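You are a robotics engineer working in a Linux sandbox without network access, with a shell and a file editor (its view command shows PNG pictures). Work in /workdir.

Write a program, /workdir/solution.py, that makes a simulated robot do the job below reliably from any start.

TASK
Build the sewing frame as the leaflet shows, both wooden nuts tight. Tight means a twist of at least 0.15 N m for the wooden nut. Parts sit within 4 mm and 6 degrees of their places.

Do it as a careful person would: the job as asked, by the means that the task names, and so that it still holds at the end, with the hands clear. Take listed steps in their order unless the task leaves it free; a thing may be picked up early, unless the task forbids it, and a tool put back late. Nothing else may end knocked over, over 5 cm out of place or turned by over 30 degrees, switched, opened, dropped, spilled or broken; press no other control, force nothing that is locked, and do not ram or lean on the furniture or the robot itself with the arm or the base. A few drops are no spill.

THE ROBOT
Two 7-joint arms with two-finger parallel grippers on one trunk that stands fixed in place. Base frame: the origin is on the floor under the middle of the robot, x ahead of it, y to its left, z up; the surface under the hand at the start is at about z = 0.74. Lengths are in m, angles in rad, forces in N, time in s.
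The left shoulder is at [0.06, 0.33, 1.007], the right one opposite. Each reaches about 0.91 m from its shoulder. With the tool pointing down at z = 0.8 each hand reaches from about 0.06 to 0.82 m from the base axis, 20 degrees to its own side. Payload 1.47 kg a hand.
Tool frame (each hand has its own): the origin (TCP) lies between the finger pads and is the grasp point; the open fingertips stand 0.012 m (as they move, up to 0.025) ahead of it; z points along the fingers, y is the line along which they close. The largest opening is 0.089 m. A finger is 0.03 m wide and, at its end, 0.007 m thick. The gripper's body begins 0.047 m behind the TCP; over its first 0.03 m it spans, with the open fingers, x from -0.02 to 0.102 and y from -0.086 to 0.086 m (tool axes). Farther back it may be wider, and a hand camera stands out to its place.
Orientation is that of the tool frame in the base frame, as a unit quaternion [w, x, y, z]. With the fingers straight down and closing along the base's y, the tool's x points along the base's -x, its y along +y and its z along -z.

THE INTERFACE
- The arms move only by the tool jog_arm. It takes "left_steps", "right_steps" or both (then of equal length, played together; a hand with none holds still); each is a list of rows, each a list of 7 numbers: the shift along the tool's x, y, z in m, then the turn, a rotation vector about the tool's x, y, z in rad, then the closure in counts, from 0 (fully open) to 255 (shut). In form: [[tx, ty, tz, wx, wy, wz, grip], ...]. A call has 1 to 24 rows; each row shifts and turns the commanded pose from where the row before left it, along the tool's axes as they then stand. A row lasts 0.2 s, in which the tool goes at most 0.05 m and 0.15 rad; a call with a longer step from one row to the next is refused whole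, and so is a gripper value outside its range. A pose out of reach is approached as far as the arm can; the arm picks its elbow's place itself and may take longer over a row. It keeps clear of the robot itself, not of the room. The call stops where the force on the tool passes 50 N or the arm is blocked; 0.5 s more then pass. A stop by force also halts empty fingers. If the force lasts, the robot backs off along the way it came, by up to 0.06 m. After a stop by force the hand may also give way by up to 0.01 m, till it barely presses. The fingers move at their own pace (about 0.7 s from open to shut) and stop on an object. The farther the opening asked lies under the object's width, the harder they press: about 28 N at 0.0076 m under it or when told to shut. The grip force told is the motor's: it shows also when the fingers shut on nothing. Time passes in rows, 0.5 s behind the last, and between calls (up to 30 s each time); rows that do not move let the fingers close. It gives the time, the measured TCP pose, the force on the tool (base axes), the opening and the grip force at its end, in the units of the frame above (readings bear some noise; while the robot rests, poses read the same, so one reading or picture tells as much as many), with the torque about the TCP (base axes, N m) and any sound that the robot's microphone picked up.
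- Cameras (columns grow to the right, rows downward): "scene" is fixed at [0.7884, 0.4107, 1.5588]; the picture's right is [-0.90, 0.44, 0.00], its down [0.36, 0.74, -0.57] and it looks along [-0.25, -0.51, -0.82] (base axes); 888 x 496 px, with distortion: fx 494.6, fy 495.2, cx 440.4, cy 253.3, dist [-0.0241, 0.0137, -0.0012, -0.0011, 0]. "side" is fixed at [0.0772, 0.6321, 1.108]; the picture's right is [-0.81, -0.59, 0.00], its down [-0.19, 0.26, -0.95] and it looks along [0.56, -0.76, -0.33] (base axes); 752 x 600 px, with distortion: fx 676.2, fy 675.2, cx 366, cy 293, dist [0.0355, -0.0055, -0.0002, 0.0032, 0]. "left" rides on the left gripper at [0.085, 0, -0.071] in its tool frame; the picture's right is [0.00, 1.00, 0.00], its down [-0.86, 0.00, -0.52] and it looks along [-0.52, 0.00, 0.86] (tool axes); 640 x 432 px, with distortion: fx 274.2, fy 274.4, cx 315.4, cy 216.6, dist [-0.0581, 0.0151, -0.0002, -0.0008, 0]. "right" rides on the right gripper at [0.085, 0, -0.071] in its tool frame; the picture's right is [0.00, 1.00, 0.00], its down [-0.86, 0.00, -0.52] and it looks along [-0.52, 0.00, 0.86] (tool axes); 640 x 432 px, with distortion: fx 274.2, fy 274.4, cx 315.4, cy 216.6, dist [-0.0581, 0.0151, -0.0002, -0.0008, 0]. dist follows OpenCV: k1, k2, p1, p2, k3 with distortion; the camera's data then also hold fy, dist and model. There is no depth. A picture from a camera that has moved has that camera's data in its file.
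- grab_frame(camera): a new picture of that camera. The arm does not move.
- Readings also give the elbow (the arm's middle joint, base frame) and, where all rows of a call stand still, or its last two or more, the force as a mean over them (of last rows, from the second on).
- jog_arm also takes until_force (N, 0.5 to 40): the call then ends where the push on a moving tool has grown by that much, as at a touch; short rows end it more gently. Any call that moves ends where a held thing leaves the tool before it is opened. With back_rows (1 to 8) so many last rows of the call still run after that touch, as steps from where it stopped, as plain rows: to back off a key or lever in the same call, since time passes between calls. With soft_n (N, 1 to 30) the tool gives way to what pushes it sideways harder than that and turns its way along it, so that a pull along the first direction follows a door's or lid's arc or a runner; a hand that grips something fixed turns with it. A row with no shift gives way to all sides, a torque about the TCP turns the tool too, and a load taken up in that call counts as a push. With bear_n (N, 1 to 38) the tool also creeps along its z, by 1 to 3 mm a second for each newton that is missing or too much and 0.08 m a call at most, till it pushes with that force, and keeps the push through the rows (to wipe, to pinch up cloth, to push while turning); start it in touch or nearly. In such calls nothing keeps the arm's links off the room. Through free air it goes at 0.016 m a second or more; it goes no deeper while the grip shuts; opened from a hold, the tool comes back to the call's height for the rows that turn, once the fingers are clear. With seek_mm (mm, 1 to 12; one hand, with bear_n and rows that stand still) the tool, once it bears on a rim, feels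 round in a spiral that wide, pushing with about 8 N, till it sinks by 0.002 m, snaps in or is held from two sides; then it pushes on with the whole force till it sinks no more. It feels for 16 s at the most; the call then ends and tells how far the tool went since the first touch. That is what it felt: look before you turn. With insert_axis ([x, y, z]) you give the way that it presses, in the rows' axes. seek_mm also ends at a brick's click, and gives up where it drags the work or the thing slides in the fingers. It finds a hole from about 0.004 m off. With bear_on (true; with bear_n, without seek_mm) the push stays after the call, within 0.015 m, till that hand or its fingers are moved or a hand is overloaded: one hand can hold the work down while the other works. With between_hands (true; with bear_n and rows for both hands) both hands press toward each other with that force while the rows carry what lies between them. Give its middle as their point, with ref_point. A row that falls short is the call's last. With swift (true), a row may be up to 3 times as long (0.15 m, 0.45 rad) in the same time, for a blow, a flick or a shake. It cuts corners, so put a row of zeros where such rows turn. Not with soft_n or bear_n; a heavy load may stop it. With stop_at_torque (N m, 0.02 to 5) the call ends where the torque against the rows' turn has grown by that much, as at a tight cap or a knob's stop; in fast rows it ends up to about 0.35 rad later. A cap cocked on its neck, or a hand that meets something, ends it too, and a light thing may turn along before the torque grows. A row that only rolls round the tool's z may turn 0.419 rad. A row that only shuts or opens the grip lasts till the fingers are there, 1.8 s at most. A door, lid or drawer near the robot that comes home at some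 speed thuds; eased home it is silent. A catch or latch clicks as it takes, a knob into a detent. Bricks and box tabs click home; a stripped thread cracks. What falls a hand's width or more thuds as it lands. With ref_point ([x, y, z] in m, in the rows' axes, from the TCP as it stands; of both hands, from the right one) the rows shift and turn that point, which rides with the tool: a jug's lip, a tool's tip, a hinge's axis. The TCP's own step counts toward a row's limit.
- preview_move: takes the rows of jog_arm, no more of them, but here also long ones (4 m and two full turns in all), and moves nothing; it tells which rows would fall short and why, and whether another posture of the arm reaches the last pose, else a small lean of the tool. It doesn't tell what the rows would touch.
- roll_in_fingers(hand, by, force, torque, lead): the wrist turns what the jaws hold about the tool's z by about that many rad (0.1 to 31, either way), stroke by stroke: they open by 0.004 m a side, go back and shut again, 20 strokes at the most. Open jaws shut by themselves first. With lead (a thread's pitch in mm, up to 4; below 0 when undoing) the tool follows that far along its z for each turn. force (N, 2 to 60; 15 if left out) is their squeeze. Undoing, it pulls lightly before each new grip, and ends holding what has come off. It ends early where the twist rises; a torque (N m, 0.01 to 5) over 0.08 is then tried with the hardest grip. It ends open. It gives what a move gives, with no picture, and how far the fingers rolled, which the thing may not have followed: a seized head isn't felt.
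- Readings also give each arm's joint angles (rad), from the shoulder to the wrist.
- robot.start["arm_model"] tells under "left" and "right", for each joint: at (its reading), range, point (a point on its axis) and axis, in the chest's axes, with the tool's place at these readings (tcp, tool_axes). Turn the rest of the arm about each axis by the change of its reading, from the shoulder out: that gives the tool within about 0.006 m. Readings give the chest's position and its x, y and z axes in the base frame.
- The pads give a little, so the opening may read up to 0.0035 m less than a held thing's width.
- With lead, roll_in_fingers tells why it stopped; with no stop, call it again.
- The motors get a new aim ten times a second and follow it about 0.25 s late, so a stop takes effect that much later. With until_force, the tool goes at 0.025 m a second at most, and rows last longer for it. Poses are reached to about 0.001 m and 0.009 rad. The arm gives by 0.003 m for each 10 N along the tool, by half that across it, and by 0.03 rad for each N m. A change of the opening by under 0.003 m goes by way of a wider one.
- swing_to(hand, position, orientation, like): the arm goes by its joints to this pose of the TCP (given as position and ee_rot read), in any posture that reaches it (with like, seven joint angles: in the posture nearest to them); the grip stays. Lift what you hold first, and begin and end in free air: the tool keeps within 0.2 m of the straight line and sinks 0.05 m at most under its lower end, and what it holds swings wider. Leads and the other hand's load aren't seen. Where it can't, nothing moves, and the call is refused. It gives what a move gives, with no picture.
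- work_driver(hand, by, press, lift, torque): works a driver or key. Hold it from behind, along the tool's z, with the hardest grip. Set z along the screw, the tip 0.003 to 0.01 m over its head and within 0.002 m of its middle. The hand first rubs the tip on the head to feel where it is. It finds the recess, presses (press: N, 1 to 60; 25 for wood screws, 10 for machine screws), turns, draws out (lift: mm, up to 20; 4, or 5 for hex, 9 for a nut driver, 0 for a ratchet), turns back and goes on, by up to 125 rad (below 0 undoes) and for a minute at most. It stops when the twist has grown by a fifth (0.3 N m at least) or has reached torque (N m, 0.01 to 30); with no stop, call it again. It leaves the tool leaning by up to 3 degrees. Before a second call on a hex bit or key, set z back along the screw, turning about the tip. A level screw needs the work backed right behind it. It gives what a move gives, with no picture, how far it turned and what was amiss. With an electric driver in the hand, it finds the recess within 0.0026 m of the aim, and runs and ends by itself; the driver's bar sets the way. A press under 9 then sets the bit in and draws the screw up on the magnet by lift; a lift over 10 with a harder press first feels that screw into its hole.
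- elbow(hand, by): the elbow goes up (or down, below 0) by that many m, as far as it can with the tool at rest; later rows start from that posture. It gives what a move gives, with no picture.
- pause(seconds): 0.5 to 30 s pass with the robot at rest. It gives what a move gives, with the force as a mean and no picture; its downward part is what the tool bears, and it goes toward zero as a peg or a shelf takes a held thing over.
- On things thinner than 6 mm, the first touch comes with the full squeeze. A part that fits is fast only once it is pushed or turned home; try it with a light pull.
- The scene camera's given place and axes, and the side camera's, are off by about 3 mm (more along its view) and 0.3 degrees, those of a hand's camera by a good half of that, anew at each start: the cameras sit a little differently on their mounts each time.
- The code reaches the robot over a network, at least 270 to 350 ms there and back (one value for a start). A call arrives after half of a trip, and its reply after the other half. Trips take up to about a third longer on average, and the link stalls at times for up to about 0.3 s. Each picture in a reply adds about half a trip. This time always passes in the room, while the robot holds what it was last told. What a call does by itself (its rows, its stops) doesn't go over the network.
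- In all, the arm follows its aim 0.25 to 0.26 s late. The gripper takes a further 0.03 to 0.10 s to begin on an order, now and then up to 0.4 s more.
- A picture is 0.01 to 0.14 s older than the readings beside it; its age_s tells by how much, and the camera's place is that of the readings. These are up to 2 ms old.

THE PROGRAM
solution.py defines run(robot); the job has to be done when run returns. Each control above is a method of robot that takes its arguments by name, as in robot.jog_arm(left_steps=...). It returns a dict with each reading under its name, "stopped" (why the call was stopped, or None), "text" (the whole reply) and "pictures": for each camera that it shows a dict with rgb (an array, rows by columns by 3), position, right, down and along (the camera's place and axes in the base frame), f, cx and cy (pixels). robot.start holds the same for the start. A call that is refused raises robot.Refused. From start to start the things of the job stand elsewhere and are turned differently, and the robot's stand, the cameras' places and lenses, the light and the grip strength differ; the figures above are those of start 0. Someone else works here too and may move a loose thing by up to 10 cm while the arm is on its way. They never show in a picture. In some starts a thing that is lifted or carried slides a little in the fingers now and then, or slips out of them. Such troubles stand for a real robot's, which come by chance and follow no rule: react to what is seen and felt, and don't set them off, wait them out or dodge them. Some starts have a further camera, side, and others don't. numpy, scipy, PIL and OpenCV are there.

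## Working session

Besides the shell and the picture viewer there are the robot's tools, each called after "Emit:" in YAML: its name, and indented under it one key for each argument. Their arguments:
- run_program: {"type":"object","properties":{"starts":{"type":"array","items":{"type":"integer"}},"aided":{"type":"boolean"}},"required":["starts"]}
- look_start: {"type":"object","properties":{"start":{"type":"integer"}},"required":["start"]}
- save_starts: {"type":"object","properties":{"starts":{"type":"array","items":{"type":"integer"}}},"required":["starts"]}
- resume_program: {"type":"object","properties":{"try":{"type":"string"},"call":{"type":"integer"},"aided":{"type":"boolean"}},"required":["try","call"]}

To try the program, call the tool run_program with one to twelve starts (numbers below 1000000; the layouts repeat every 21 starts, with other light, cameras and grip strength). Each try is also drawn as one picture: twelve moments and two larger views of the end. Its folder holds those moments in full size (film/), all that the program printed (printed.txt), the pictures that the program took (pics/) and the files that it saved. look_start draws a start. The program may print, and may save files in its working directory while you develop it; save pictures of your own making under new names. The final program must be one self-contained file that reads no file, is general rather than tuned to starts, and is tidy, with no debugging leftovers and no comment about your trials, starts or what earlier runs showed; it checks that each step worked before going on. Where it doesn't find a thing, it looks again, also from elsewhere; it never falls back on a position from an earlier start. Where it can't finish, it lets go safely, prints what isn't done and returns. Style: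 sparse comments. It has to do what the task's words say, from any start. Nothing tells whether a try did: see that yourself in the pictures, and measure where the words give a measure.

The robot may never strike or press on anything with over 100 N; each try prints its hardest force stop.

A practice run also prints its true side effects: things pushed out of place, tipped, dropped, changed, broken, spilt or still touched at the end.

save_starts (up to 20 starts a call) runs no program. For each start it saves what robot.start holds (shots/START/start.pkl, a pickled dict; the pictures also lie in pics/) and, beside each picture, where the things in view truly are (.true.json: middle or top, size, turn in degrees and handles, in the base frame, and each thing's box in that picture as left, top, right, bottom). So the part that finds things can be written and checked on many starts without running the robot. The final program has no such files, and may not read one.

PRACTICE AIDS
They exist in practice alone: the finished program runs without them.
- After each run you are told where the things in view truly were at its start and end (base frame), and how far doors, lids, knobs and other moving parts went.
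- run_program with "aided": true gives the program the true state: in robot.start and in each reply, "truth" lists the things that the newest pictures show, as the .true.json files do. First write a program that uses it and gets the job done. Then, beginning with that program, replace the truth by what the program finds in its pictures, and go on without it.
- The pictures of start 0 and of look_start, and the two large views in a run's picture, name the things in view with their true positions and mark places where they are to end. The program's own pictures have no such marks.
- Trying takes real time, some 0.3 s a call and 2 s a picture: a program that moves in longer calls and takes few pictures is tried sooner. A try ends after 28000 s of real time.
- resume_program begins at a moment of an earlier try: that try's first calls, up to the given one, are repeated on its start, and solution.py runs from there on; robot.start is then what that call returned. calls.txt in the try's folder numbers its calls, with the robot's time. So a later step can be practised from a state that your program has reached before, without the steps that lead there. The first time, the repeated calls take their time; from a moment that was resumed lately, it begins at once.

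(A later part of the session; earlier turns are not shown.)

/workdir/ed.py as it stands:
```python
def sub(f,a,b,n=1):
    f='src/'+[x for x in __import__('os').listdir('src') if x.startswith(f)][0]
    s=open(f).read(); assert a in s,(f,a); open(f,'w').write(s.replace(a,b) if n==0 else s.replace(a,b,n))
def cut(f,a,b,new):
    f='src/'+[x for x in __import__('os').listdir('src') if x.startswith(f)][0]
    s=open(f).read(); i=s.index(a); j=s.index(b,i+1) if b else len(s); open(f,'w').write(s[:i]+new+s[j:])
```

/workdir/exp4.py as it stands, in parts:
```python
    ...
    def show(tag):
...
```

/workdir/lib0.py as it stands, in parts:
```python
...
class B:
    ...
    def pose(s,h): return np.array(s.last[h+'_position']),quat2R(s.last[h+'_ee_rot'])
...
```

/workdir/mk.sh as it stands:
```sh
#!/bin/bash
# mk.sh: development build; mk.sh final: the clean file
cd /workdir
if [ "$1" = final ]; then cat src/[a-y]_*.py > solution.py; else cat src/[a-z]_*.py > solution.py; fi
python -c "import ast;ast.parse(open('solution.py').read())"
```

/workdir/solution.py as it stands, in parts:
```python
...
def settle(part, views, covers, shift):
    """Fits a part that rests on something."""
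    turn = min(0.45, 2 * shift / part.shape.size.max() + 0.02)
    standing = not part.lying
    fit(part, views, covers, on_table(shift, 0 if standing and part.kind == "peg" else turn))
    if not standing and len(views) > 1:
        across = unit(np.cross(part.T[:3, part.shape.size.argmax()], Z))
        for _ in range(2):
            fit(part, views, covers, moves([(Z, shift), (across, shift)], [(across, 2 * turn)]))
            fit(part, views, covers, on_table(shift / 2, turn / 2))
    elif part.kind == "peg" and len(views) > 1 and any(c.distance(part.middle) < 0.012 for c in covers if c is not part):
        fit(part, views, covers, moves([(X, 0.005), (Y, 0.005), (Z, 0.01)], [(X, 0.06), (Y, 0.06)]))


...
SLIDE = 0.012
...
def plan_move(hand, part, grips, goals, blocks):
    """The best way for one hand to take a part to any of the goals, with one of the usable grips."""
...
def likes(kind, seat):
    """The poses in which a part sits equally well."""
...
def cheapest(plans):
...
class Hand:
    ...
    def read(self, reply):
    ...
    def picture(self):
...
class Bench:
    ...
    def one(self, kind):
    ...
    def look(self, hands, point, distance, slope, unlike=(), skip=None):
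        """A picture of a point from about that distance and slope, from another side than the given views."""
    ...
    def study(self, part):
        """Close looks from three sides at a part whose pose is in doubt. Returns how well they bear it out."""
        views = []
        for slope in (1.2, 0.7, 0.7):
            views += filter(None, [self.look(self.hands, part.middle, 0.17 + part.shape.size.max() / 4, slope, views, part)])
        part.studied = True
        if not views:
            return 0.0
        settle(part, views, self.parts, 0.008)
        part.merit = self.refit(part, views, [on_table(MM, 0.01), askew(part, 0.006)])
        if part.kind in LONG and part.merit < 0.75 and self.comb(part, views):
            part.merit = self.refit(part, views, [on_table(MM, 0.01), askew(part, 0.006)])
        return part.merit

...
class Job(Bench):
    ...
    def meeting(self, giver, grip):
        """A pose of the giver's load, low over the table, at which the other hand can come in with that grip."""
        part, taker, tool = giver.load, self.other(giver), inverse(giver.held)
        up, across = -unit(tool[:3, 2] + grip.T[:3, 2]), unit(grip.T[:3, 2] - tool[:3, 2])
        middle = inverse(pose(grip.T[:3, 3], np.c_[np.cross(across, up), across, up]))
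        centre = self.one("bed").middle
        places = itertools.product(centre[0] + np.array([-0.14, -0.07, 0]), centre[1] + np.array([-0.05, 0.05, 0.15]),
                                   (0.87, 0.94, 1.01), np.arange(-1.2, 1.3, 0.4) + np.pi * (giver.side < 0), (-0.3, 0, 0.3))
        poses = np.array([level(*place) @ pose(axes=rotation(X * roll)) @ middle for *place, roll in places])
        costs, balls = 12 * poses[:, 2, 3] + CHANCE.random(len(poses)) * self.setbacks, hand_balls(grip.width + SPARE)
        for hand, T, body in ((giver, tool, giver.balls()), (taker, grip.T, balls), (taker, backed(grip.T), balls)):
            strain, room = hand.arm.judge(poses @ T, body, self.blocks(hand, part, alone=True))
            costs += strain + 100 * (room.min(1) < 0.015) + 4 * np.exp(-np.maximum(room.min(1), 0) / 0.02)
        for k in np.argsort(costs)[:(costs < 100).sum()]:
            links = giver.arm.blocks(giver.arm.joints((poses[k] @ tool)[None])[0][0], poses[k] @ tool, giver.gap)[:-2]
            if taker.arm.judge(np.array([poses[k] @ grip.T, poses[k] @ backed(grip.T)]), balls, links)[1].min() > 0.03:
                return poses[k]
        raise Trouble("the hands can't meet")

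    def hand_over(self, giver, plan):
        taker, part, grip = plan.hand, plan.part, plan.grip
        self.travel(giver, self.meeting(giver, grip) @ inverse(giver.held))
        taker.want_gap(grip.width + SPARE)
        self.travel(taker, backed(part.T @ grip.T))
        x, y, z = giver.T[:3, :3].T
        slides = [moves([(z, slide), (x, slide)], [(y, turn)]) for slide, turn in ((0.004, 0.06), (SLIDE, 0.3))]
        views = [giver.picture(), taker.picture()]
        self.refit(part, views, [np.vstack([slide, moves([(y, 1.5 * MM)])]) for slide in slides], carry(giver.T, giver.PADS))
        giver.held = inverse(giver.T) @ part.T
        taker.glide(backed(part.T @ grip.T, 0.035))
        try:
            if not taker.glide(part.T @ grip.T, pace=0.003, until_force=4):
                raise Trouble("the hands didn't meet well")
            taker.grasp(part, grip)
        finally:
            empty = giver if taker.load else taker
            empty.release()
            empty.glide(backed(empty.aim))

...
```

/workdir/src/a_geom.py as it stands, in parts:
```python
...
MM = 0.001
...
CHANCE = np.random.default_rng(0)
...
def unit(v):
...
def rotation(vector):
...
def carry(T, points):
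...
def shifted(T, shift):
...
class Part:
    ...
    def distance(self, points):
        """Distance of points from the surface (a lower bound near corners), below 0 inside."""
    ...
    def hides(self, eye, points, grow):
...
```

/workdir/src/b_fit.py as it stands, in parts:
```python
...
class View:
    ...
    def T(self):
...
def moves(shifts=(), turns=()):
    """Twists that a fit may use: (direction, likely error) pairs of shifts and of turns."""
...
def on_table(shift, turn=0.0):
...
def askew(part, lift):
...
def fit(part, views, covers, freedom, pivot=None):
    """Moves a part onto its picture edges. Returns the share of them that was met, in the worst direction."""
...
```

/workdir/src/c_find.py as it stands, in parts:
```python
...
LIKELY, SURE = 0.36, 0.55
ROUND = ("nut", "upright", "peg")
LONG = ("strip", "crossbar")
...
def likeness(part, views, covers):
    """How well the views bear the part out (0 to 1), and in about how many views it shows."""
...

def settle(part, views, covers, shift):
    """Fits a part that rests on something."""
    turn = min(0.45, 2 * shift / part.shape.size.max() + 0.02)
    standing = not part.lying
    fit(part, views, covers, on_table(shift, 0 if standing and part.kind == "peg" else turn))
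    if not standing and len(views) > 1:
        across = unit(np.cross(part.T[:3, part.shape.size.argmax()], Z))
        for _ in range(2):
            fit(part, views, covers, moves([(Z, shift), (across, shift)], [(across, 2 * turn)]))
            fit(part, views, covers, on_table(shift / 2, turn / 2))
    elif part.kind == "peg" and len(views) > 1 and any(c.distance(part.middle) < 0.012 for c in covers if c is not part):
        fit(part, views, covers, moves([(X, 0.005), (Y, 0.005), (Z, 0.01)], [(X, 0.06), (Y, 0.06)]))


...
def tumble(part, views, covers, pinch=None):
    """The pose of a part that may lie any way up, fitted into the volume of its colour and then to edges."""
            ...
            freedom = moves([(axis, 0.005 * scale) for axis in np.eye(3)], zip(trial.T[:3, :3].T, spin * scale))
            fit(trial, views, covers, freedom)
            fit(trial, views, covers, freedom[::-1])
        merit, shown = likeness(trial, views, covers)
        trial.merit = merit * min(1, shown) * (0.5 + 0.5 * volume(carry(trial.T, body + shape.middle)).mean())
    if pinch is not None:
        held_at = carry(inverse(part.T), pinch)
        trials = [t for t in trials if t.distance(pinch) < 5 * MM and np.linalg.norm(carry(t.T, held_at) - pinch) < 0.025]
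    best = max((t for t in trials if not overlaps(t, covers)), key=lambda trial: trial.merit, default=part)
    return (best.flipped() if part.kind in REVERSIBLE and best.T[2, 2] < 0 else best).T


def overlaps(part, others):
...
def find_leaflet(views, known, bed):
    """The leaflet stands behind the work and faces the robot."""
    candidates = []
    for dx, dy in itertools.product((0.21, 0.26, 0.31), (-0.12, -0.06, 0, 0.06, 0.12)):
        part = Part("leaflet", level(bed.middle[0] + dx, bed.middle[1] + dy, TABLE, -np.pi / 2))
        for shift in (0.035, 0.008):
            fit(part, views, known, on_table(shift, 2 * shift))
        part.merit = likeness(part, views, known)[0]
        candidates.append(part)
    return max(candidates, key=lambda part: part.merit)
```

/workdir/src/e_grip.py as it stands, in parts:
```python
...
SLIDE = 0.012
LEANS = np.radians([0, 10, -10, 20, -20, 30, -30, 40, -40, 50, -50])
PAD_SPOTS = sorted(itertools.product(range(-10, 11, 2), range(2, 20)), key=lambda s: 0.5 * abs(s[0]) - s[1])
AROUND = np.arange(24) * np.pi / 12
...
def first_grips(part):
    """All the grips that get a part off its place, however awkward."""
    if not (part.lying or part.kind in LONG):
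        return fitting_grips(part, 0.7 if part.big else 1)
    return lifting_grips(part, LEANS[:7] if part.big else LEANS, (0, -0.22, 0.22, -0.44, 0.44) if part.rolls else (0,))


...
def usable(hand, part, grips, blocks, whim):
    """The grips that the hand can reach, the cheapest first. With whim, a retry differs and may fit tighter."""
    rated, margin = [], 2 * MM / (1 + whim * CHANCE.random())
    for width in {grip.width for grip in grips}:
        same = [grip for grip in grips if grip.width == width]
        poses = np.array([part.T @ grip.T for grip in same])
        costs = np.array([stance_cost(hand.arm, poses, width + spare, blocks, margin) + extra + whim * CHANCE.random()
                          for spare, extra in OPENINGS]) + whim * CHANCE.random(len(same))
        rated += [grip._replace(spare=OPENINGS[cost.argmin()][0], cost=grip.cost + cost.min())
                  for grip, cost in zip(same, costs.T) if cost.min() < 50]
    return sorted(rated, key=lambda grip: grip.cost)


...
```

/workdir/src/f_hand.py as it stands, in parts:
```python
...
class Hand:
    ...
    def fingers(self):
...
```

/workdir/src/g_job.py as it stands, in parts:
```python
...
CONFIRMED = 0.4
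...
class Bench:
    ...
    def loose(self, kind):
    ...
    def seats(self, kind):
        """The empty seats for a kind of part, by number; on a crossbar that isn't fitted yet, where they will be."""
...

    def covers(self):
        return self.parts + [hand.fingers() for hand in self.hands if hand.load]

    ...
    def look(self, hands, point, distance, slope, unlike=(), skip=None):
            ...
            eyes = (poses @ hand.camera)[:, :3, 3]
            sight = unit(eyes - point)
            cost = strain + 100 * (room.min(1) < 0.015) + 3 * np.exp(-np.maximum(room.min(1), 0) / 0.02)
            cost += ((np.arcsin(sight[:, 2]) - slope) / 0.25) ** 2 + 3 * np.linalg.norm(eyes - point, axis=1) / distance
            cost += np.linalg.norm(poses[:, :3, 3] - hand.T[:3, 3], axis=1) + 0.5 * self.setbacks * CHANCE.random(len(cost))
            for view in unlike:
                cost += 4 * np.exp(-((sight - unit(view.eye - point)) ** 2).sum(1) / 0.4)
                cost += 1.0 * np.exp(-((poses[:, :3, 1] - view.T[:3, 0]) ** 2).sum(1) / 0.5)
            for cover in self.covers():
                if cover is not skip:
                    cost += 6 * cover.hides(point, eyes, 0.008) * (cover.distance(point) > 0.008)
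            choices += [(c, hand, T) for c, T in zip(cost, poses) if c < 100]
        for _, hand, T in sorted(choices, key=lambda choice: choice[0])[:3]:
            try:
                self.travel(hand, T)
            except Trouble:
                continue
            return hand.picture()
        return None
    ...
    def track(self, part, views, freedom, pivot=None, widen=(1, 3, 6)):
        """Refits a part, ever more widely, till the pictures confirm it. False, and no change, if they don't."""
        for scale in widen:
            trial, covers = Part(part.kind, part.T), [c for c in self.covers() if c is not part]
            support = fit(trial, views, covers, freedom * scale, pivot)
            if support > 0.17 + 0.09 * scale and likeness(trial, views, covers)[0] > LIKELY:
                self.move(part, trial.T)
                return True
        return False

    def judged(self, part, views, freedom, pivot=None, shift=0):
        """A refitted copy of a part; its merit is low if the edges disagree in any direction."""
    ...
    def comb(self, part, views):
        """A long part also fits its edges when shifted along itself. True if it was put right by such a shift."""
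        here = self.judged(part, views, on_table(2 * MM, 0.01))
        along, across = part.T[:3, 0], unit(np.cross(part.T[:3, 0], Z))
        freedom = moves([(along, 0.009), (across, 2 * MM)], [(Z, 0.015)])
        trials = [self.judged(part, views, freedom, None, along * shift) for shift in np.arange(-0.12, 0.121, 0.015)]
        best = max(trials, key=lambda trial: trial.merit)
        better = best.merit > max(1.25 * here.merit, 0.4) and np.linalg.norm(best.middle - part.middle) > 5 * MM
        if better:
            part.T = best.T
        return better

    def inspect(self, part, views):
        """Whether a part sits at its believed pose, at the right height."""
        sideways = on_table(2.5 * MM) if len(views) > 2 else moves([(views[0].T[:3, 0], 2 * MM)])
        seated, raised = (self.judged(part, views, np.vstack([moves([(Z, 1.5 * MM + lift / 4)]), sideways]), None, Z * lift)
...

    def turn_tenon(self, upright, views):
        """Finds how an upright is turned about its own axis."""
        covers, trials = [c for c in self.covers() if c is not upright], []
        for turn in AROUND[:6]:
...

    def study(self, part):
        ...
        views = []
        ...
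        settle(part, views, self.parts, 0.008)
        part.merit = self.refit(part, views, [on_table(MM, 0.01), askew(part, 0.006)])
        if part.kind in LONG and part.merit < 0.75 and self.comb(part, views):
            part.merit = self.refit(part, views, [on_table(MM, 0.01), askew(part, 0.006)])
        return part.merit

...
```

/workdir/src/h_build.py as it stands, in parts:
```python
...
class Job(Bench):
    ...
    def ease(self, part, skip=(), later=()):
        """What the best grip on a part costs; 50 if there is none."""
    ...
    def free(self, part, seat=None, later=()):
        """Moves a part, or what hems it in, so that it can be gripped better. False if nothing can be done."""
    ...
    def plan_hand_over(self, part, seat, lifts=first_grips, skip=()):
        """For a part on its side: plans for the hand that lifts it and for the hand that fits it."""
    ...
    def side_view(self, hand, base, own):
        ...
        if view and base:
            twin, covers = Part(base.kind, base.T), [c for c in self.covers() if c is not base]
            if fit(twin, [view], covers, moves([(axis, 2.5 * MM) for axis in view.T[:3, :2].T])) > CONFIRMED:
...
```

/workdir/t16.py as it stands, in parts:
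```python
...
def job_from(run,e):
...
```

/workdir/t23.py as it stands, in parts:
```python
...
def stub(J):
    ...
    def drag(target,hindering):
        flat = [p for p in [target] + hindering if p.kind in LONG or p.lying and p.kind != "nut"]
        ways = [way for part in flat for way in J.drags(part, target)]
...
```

```bash
cd /workdir; export OMP_NUM_THREADS=1 OPENBLAS_NUM_THREADS=1; cat > e34.py <<'E'
from ed import *
sub('e_','''    if not (part.lying or part.kind in LONG):
        return fitting_grips''','''    if part.kind in ROUND and not part.lying:
        return fitting_grips''')
sub('e_','rated, margin = [], 2 * MM / (1 + whim * CHANCE.random())','rated, margin = [], 5 * MM / (1 + whim * CHANCE.random() / 4) - 3 * MM')
sub('g_','''    def inspect(self, part, views):''','''    def lay_flat(self, part, views):
        """A long part is likelier to rest on one of its faces than aslant."""
        along = part.T[:3, 0]
        across = unit(np.cross(Z, along))
        flat = pose(part.middle, np.c_[along, across, np.cross(along, across)])
        freedom = np.vstack([moves([(Z, 0.008), (across, 0.008)], [(across, 0.06)]), moves([(along, 2 * MM)], [(Z, 0.015)])])
        faces = [Part(part.kind, flat @ pose(axes=rotation(X * turn)) @ pose(-part.shape.middle)) for turn in AROUND[:7:6]]
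        best = max((self.judged(face, views, freedom, skip=part) for face in faces), key=lambda trial: trial.merit)
        if best.merit > part.merit - 0.03:
            part.T, part.merit = best.T, best.merit

    def inspect(self, part, views):''')
E
echo; grep -n "judged(" src/*.py
```

```text
src/g_job.py:297:    def judged(self, part, views, freedom, pivot=None, shift=0):
src/g_job.py:309:            trial = self.judged(part, views, freedom, pivot)
src/g_job.py:313:            trial, part.T = self.judged(part, views, on_table(MM)), start
src/g_job.py:320:        here = self.judged(part, views, on_table(2 * MM, 0.01))
src/g_job.py:323:        trials = [self.judged(part, views, freedom, None, along * shift) for shift in np.arange(-0.12, 0.121, 0.015)]
src/g_job.py:333:        seated, raised = (self.judged(part, views, np.vstack([moves([(Z, 1.5 * MM + lift / 4)]), sideways]), None, Z * lift)
```

```bash
cd /workdir; export OMP_NUM_THREADS=1 OPENBLAS_NUM_THREADS=1; cat > e34.py <<'E'
from ed import *
sub('e_','''    if not (part.lying or part.kind in LONG):
        return fitting_grips''','''    if part.kind in ROUND and not part.lying:
        return fitting_grips''')
sub('e_','rated, margin = [], 2 * MM / (1 + whim * CHANCE.random())','rated, margin = [], 5 * MM / (1 + whim * CHANCE.random() / 4) - 3 * MM')
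cut('g_','    def judged(self','    def turn_tenon','''    def judged(self, part, start, views, freedom, pivot=None):
        """A copy of a part, fitted from a starting pose; its merit is low if the edges disagree in any direction."""
        trial, covers = Part(part.kind, start), self.covers(part)
        support = fit(trial, views, covers, freedom, pivot)
        trial.merit = likeness(trial, views, covers)[0] * min(1, support / (0.3 if part.kind == "upright" else 0.55))
        return trial

    def refit(self, part, views, freedoms, pivot=None):
        """Fits a part with each of the freedoms, then any way up; a later fit has to be clearly better."""
        best = Part(part.kind, part.T)
        best.merit = 0.15
        for freedom in freedoms:
            trial = self.judged(part, part.T, views, freedom, pivot)
            best = trial if trial.merit > best.merit + 0.06 else best
        if best.merit < SURE and len(views) > 1:
            trial = self.judged(part, tumble(part, views, self.covers(part), pivot), views, on_table(MM))
            best = trial if trial.merit > max(best.merit + 0.12, 0.45) else best
        part.T = best.T
        return best.merit

    def comb(self, part, views):
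        """A long part also fits its edges when shifted along itself. True if it was put right by such a shift."""
        here = self.judged(part, part.T, views, on_table(2 * MM, 0.01))
        along, across = part.T[:3, 0], unit(np.cross(part.T[:3, 0], Z))
        freedom = moves([(along, 0.009), (across, 2 * MM)], [(Z, 0.015)])
        best = likeliest(self.judged(part, shifted(part.T, along * shift), views, freedom)
                         for shift in np.arange(-0.12, 0.121, 0.015))
        better = best.merit > max(1.25 * here.merit, 0.4) and np.linalg.norm(best.middle - part.middle) > 5 * MM
        if better:
            part.T = best.T
        return better

    def lay_flat(self, part, views):
        """A long part is likelier to rest on one of its faces than on an edge."""
        along, across = part.T[:3, 0], unit(np.cross(Z, part.T[:3, 0]))
        flat = np.c_[along, across, np.cross(along, across)]
        faces = [pose(part.middle, flat @ rotation(X * turn)) @ pose(-part.shape.middle) for turn in (0, np.pi / 2)]
        freedom = np.vstack([moves([(Z, 0.008), (across, 0.008)], [(across, 0.06)]),
                             moves([(along, 2 * MM)], [(Z, 0.015)])])
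        best = likeliest(self.judged(part, face, views, freedom) for face in faces)
        if best.merit > part.merit - 0.03:
            part.T, part.merit = best.T, best.merit

    def inspect(self, part, views):
        """Whether a part sits at its believed pose, at the right height."""
        sideways = on_table(2.5 * MM) if len(views) > 2 else moves([(views[0].T[:3, 0], 2 * MM)])
        seated, raised = (self.judged(part, shifted(part.T, Z * lift), views,
                                      np.vstack([moves([(Z, 1.5 * MM + lift / 4)]), sideways])) for lift in (0, 0.006))
        if raised.merit > seated.merit + 0.08:
            return raised.merit > 0.45 and abs(raised.T[2, 3] - part.T[2, 3]) < 2.5 * MM
        return seated.merit > CONFIRMED

''')
sub('g_','''            part.merit = self.refit(part, views, [on_table(MM, 0.01), askew(part, 0.006)])
        return part.merit''','''            part.merit = self.refit(part, views, [on_table(MM, 0.01), askew(part, 0.006)])
        if part.kind in LONG and part.merit < 0.9 and len(views) > 1:
            self.lay_flat(part, views)
        return part.merit''')
sub('g_','''    def covers(self):
        return self.parts + [hand.fingers() for hand in self.hands if hand.load]''','''    def covers(self, skip):
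        """The things that may hide a part."""
        return [part for part in self.parts if part is not skip] + [hand.fingers() for hand in self.hands if hand.load]''')
sub('g_','''            for cover in self.covers():
                if cover is not skip:
                    cost += 6 * cover.hides(point, eyes, 0.008) * (cover.distance(point) > 0.008)''','''            for cover in self.covers(skip):
                cost += 6 * cover.hides(point, eyes, 0.008) * (cover.distance(point) > 0.008)''')
sub('g_','Part(part.kind, part.T), [c for c in self.covers() if c is not part]','Part(part.kind, part.T), self.covers(part)')
sub('h_','[c for c in self.covers() if c is not base]','self.covers(base)')
sub('g_','[c for c in self.covers() if c is not upright]','self.covers(upright)')
sub('c_','''def settle(part''','''def likeliest(parts, default=None):
    return max(parts, key=lambda part: part.merit, default=default)


def settle(part''')
sub('c_','max((t for t in trials if not overlaps(t, covers)), key=lambda trial: trial.merit, default=part)','likeliest((t for t in trials if not overlaps(t, covers)), part)')
sub('c_','max(candidates, key=lambda part: part.merit)','likeliest(candidates)')
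sub('h_','max(trials, key=lambda trial: trial.merit)','likeliest(trials)')
E
python e34.py; grep -n "covers()" src/*.py; cat > t33.py <<'E'
from t24 import *
for run,kind in (('029_start128','key'),('029_start131','peg'),('029_start127','peg')):
    J,r=job_from(run,lambda r:[e for e in r.ev if e['tag']=='drag'][-1]); stub(J)
    for p in J.loose(kind):
      if p.lying or kind=='key':
        for J.setbacks in (1,3,5,7,8,9,10):
            t=time.time(); lift,plan=J.plan_hand_over(p,list(J.seats(kind).values())[0])
            print(run,J.setbacks,'ease %.1f'%J.ease(p),show(lift),show(plan),plan is not None or J.free(p),'%.1fs'%(time.time()-t))
E
python t33.py
```

```text
029_start128 1 ease 50.0 None None False 2.8s
   TAKE key [ 319. -226.  761.] right c21.6 w26+14
   SET [ 284. -156.  740.]
029_start128 3 ease 20.8 None None True 3.1s
   TAKE key [ 319. -226.  761.] left c20.9 w26+14
   SET [ 284. -156.  740.]
029_start128 5 ease 16.9 None None True 5.2s
   TAKE key [ 319. -226.  761.] left c18.7 w26+14
   SET [ 284. -156.  740.]
029_start128 7 ease 20.9 None None True 4.6s
   TAKE key [ 319. -226.  761.] left c21.3 w26+14
   SET [284.   4. 740.]
029_start128 8 ease 19.0 None None True 4.9s
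   TAKE key [ 319. -226.  761.] left c25.6 w26+14
   SET [ 284. -156.  740.]
029_start128 9 ease 17.9 None None True 4.0s
   TAKE key [ 319. -226.  761.] left c16.0 w26+8
   SET [284.   4. 740.]
029_start128 10 ease 23.3 None None True 4.3s
029_start131 1 ease 50.0 None None False 5.6s
029_start131 3 ease 50.0 None None False 5.0s
029_start131 5 ease 50.0 None None False 5.4s
029_start131 7 ease 50.0 None None False 5.2s
029_start131 8 ease 50.0 None None False 4.9s
029_start131 9 ease 32.5 None None False 4.7s
029_start131 10 ease 50.0 None None False 5.7s
   DRAG peg 9.9 right [-139.   14.    0.] [-0.12  0.51 -0.85]
029_start127 1 ease 50.0 None None True 9.0s
   DRAG peg 12.2 right [-139.   14.    0.] [-0.12  0.51 -0.85]
029_start127 3 ease 50.0 None None True 8.9s
029_start127 5 ease 50.0 right c21.5 w8+8 left c22.6 w16+14 True 1.2s
029_start127 7 ease 24.7 right c20.1 w8+8 left c21.1 w16+14 True 1.2s
029_start127 8 ease 21.3 right c22.5 w8+8 left c23.5 w16+14 True 1.2s
   DRAG peg 18.8 right [-139.   14.    0.] [-0.12  0.51 -0.85]
029_start127 9 ease 50.0 None None True 8.8s
   DRAG peg 19.2 right [-139.   14.    0.] [-0.12  0.51 -0.85]
029_start127 10 ease 25.6 None None True 9.0s
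```

```bash
cd /workdir; export OMP_NUM_THREADS=1 OPENBLAS_NUM_THREADS=1; sed -i 's/if p.kind in LONG or p.lying and p.kind != "nut"\]/if p.kind in LONG or p.kind == "key" and p.lying]/' t23.py; sed -i 's/40, -40, 50, -50\])/40, -40, 50, -50, 60, -60])/' src/e_grip.py; python t33.py | grep -v "start128\|TAKE key\|SET"; cat t30.py | cut -c1-220
```

```text
029_start131 1 ease 50.0 None None False 2.0s
029_start131 3 ease 50.0 None None False 1.9s
029_start131 5 ease 50.0 None None False 1.9s
029_start131 7 ease 50.0 None None False 2.0s
029_start131 8 ease 50.0 None None False 2.0s
029_start131 9 ease 50.0 None None False 2.3s
029_start131 10 ease 50.0 None None False 2.3s
029_start127 1 ease 50.0 None None False 2.6s
029_start127 3 ease 50.0 None None False 2.5s
029_start127 5 ease 22.2 right c24.5 w8+8 left c25.5 w16+14 True 1.3s
029_start127 7 ease 25.3 right c21.8 w8+8 left c22.8 w16+14 True 1.2s
029_start127 8 ease 24.0 None None False 2.6s
029_start127 9 ease 25.4 right c21.1 w8+5 left c22.2 w16+14 True 1.3s
029_start127 10 ease 31.8 right c31.4 w8+8 left c32.4 w16+14 True 1.4s
from t24 import *
from multiprocessing import Pool
RUNS=[os.path.basename(d) for d in sorted(glob.glob('runs/026*'))]
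def scene(run,kind,rng):
    J,r=job_from(run,lambda r:[e for e in r.ev if e['tag']=='survey'][0]); J.ground=np.vstack([J.ground,carry(J.one('bed').T,J.one('bed').shape.corners)[:,:2]])
    for k in RECIPES:
        if k==kind: break
        for p in J.loose(k): n=list(J.seats(k))[0]; p.T=J.seats(k)[n]; p.seat=n
    return J
def sample(J,kind,rng):
    p=J.loose(kind)[rng.integers(len(J.loose(kind)))]; home=p.T.copy(); goal=list(J.seats(kind).values())[0][:3,3]
    while True:
        t=rng.uniform(0,1)**2; at=home[:3,3]*(1-t)+goal*t+rng.normal(size=3)*0.045
        if J.inland(at)<-0.05: continue
        for floor in (TABLE,TABLE+0.03):
            q=Part(kind,level(at[0],at[1],0,rng.uniform(0,6.3))@resting(kind,kind!='nut',floor))
            if kind=='peg': q.T=level(at[0],at[1],floor+0.008,rng.uniform(0,6.3))@pose(axes=rotation(Y*np.pi/2))@pose(-q.shape.middle)
            pts=carry(q.T,q.shape.edges[::3,:3]); 
            if min(o.distance(pts).min() for o in J.parts if o is not p)>-0.0005 and (floor==TABLE or any(o.distance(q.middle*[1,1,0]+Z*(TABLE+.02))<-0.003 for o in J.parts if o.kind in('bed','upright block'))):
                return p,home,q.T
def work(a):
    run,kind=a; rng=np.random.default_rng(len(kind)+int(run[-2:])); J=scene(run,kind,rng); out=[]
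    for i in range(N):
        p,home,T=sample(J,kind,rng); p.T=T; t=time.time(); c=J.ease(p); t=time.time()-t
        near=min((o for o in J.parts if o is not p and not (o.kind=='bed' and p.middle[2]>0.77)),key=lambda o:o.distance(p.middle))
        if c>=50: pickle.dump((run,kind,J.parts.index(p),T),open(f"v/case_{kind}_{run[-2:]}_{i}.pkl","wb"))
        out.append((run,kind,round(c,1),(p.middle*1e3).round().tolist(),round(np.degrees(np.arctan2(T[1,2],T[0,2]))),near.kind,round(near.distance(p.middle)*1e3),(carry(inverse(J.one('bed').T),p.middle)*1e3).round()[:2].
    return out
N=14
if __name__=='__main__':
    for kind in sys.argv[1].split(','):
        R=sum(Pool(4).map(work,[(r,kind) for r in RUNS]),[]); bad=[x for x in R if x[2]>=50]
        print(kind,len(bad),'/',len(R),'on bed',sum(x[3][2]>770 for x in bad),'/',sum(x[3][2]>770 for x in R),'time %.2f'%np.mean([x[-1] for x in R]))
        if len(sys.argv)>2:
            for x in bad: print('  ',x[0][-2:],*x[3:-1])
```

```bash
cd /workdir; sed -i 's/40, -40, 50, -50, 60, -60\])/40, -40, 50, -50])/' src/e_grip.py; ./mk.sh final; python - <<'E'
import ast,re,collections
s=open('solution.py').read(); t=ast.parse(s)
words=collections.Counter(re.findall(r'[A-Za-z_]\w*',s))
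names=set()
for n in ast.walk(t):
    if isinstance(n,(ast.FunctionDef,ast.ClassDef)): names.add(n.name)
    if isinstance(n,ast.Name) and isinstance(n.ctx,ast.Store): names.add(n.id)
    if isinstance(n,ast.Attribute) and isinstance(n.ctx,ast.Store): names.add(n.attr)
print('once',[n for n in names if words[n]<2])
for f in ast.walk(t):
    if isinstance(f,ast.FunctionDef):
        loads={n.id for n in ast.walk(f) if isinstance(n,ast.Name) and isinstance(n.ctx,ast.Load)}
        st={n.id for n in ast.walk(f) if isinstance(n,ast.Name) and isinstance(n.ctx,ast.Store)}|{a.arg for a in f.args.args}
        u=st-loads-{'_','self'}
        if u: print('unused',f.name,u)
L=s.split('\n'); print(len(L))
for i,l in enumerate(L):
    if len(l)>120: print(i+1,len(l),l.strip())
E
```

```text
once ['run']
2064
233 122 IVORY = [((0.0, 0.13), (0.11, 0.32), (-0.06, 0.04), (-0.2, 9)), ((0.05, 0.14), (0.22, 0.46), (-0.07, 0.02), (-0.9, -0.4))]
557 121 elif part.kind == "peg" and len(views) > 1 and any(c.distance(part.middle) < 0.012 for c in covers if c is not part):
607 122 trials = [t for t in trials if t.distance(pinch) < 5 * MM and np.linalg.norm(carry(t.T, held_at) - pinch) < 0.025]
1330 124 cost += np.linalg.norm(poses[:, :3, 3] - hand.T[:3, 3], axis=1) + 0.5 * self.setbacks * CHANCE.random(len(cost))
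1577 125 views += filter(None, [self.look(self.hands, part.middle, 0.17 + part.shape.size.max() / 4, slope, views, part)])
1617 121 return [cheapest(plan_move(hand, part, grips, likes(part.kind, seat), blocks) for hand, grips, blocks in options)
1716 122 """Slides a hemmed-in part or a neighbour, with the shut fingertips pressed on it. False if there is no way to."""
1762 124 (0.87, 0.94, 1.01), np.arange(-1.2, 1.3, 0.4) + np.pi * (giver.side < 0), (-0.3, 0, 0.3))
1782 125 self.refit(part, views, [np.vstack([slide, moves([(y, 1.5 * MM)])]) for slide in slides], carry(giver.T, giver.PADS))
1877 126 if carry(part.T, part.shape.solids[-1 if part.kind == "key" else 0][0])[:, 2].max() < seat[2, 3] + depth - 4 * MM:
```

```bash
cd /workdir; export OMP_NUM_THREADS=1 OPENBLAS_NUM_THREADS=1; cat > e35.py <<'E'
from ed import *
sub('a_' if 'IVORY =' in open('src/a_geom.py').read() else 'b_','(-0.2, 9)), ((0.05, 0.14)','(-0.2, 9)),\n         ((0.05, 0.14)')
sub('c_','''    standing = not part.lying
    fit(part, views, covers, on_table(shift, 0 if standing and part.kind == "peg" else turn))
    if not standing and len(views) > 1:
''','''    fit(part, views, covers, on_table(shift, 0 if part.kind == "peg" and not part.lying else turn))
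    if len(views) < 2:
        return
    if part.lying:
''')
sub('c_','elif part.kind == "peg" and len(views) > 1 and any(','elif part.kind == "peg" and any(')
sub('c_','''        trials = [t for t in trials if t.distance(pinch) < 5 * MM and np.linalg.norm''','''        trials = [t for t in trials
                  if t.distance(pinch) < 5 * MM and np.linalg.norm''')
sub('g_','''axis=1) + 0.5 * self.setbacks * CHANCE.random(len(cost))''','''axis=1)
            cost += 0.5 * self.setbacks * CHANCE.random(len(cost))''')
sub('g_','''        views = []
        for slope in (1.2, 0.7, 0.7):
            views += filter(None, [self.look(self.hands, part.middle, 0.17 + part.shape.size.max() / 4, slope, views, part)])''','''        views, distance = [], 0.17 + part.shape.size.max() / 4
        for slope in (1.2, 0.7, 0.7):
            views += filter(None, [self.look(self.hands, part.middle, distance, slope, views, part)])''')
sub('h_','''        return [cheapest(plan_move(hand, part, grips, likes(part.kind, seat), blocks) for hand, grips, blocks in options)
                for seat in seats]''','''        return [cheapest(plan_move(hand, part, grips, likes(part.kind, seat), blocks)
                         for hand, grips, blocks in options) for seat in seats]''')
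sub('h_','''"""Slides a hemmed-in part or a neighbour, with the shut fingertips pressed on it. False if there is no way to."""''','''"""Slides a hemmed-in part or a neighbour with the shut fingertips. False if there is no way to."""''')
sub('h_','''        centre = self.one("bed").middle
        places = itertools.product(centre[0] + np.array([-0.14, -0.07, 0]), centre[1] + np.array([-0.05, 0.05, 0.15]),
                                   (0.87, 0.94, 1.01), np.arange(-1.2, 1.3, 0.4) + np.pi * (giver.side < 0), (-0.3, 0, 0.3))''','''        centre, yaws = self.one("bed").middle, np.arange(-1.2, 1.3, 0.4) + np.pi * (giver.side < 0)
        places = itertools.product(centre[0] + np.array([-0.14, -0.07, 0]), centre[1] + np.array([-0.05, 0.05, 0.15]),
                                   (0.87, 0.94, 1.01), yaws, (-0.3, 0, 0.3))''')
sub('h_','''        slides = [moves([(z, slide), (x, slide)], [(y, turn)]) for slide, turn in ((0.004, 0.06), (SLIDE, 0.3))]
        views = [giver.picture(), taker.picture()]
        self.refit(part, views, [np.vstack([slide, moves([(y, 1.5 * MM)])]) for slide in slides], carry(giver.T, giver.PADS))''','''        freedoms = [np.vstack([moves([(z, slide), (x, slide)], [(y, turn)]), moves([(y, 1.5 * MM)])])
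                    for slide, turn in ((0.004, 0.06), (SLIDE, 0.3))]
        self.refit(part, [giver.picture(), taker.picture()], freedoms, carry(giver.T, giver.PADS))''')
sub('h_','''            if carry(part.T, part.shape.solids[-1 if part.kind == "key" else 0][0])[:, 2].max() < seat[2, 3] + depth - 4 * MM:''','''            foot = carry(part.T, part.shape.solids[-1 if part.kind == "key" else 0][0])
            if foot[:, 2].max() < seat[2, 3] + depth - 4 * MM:''')
E
python e35.py; ./mk.sh final; awk 'length>120' solution.py | wc -l; diff final_027.py solution.py | grep -c '^[<>]'; ls -d runs/*/pics 2>/dev/null | tail -5; sed -n 40,70p dev.py | cut -c1-200
```

```text
0
206
    return np.vstack([np.hstack(L[i:i+n]) for i in range(0,len(L),n)])
SURVEYS=sorted(glob.glob('/workdir/runs/00[67]_*/log.pkl'))
np.set_printoptions(suppress=True,linewidth=160)
class Run:
    def __init__(s,d):
        s.d=d=glob.glob(f'/workdir/runs/{d}*')[0]
        s.ev=pickle.load(open(d+'/trace.pkl','rb'))
        s.files=[f for f in sorted(glob.glob(d+'/pics/*.png'),key=lambda f:int(os.path.basename(f).split('_')[0])) if not os.path.basename(f).startswith('000') and ('left' in f or 'right' in f)]
        s.pics=[e for e in s.ev if e['tag'].startswith('pic')]
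    def parts(s,e): 
        P=[Part(k,T.copy()) for k,T,_ in e['parts']]
        for p,(_,_,d) in zip(P,e['parts']): p.seat=d
        return P
    def last(s,n): return [e for e in s.ev if e['pics']==n][-1]
    def get(s,n,mount=None):
        e=[e for e in s.pics if e['pics']==n][0]; h=e['tag'][4:]; f=s.files[n-1]; assert h in f
        j=json.load(open(f[:-4]+'.json')); j['rgb']=cv2.imread(f)[:,:,::-1]
        H=e['hands'][h]
        if mount is None: mount=s.ev[-1]['hands'][h]['mount'] if n<7 else H['mount']
        v=View(j,mount,Part('fingers',H['T'],finger_shape(H['gap']))); v.hand=h; v.H=H; v.e=e
        P=s.parts(e); v.load=P[H['load']] if H['load'] is not None else None
        return v,P
```

```bash
cd /workdir; cp solution.py final_030.py; rm -rf src_030; cp -r src src_030
```

```text
(no output)
```

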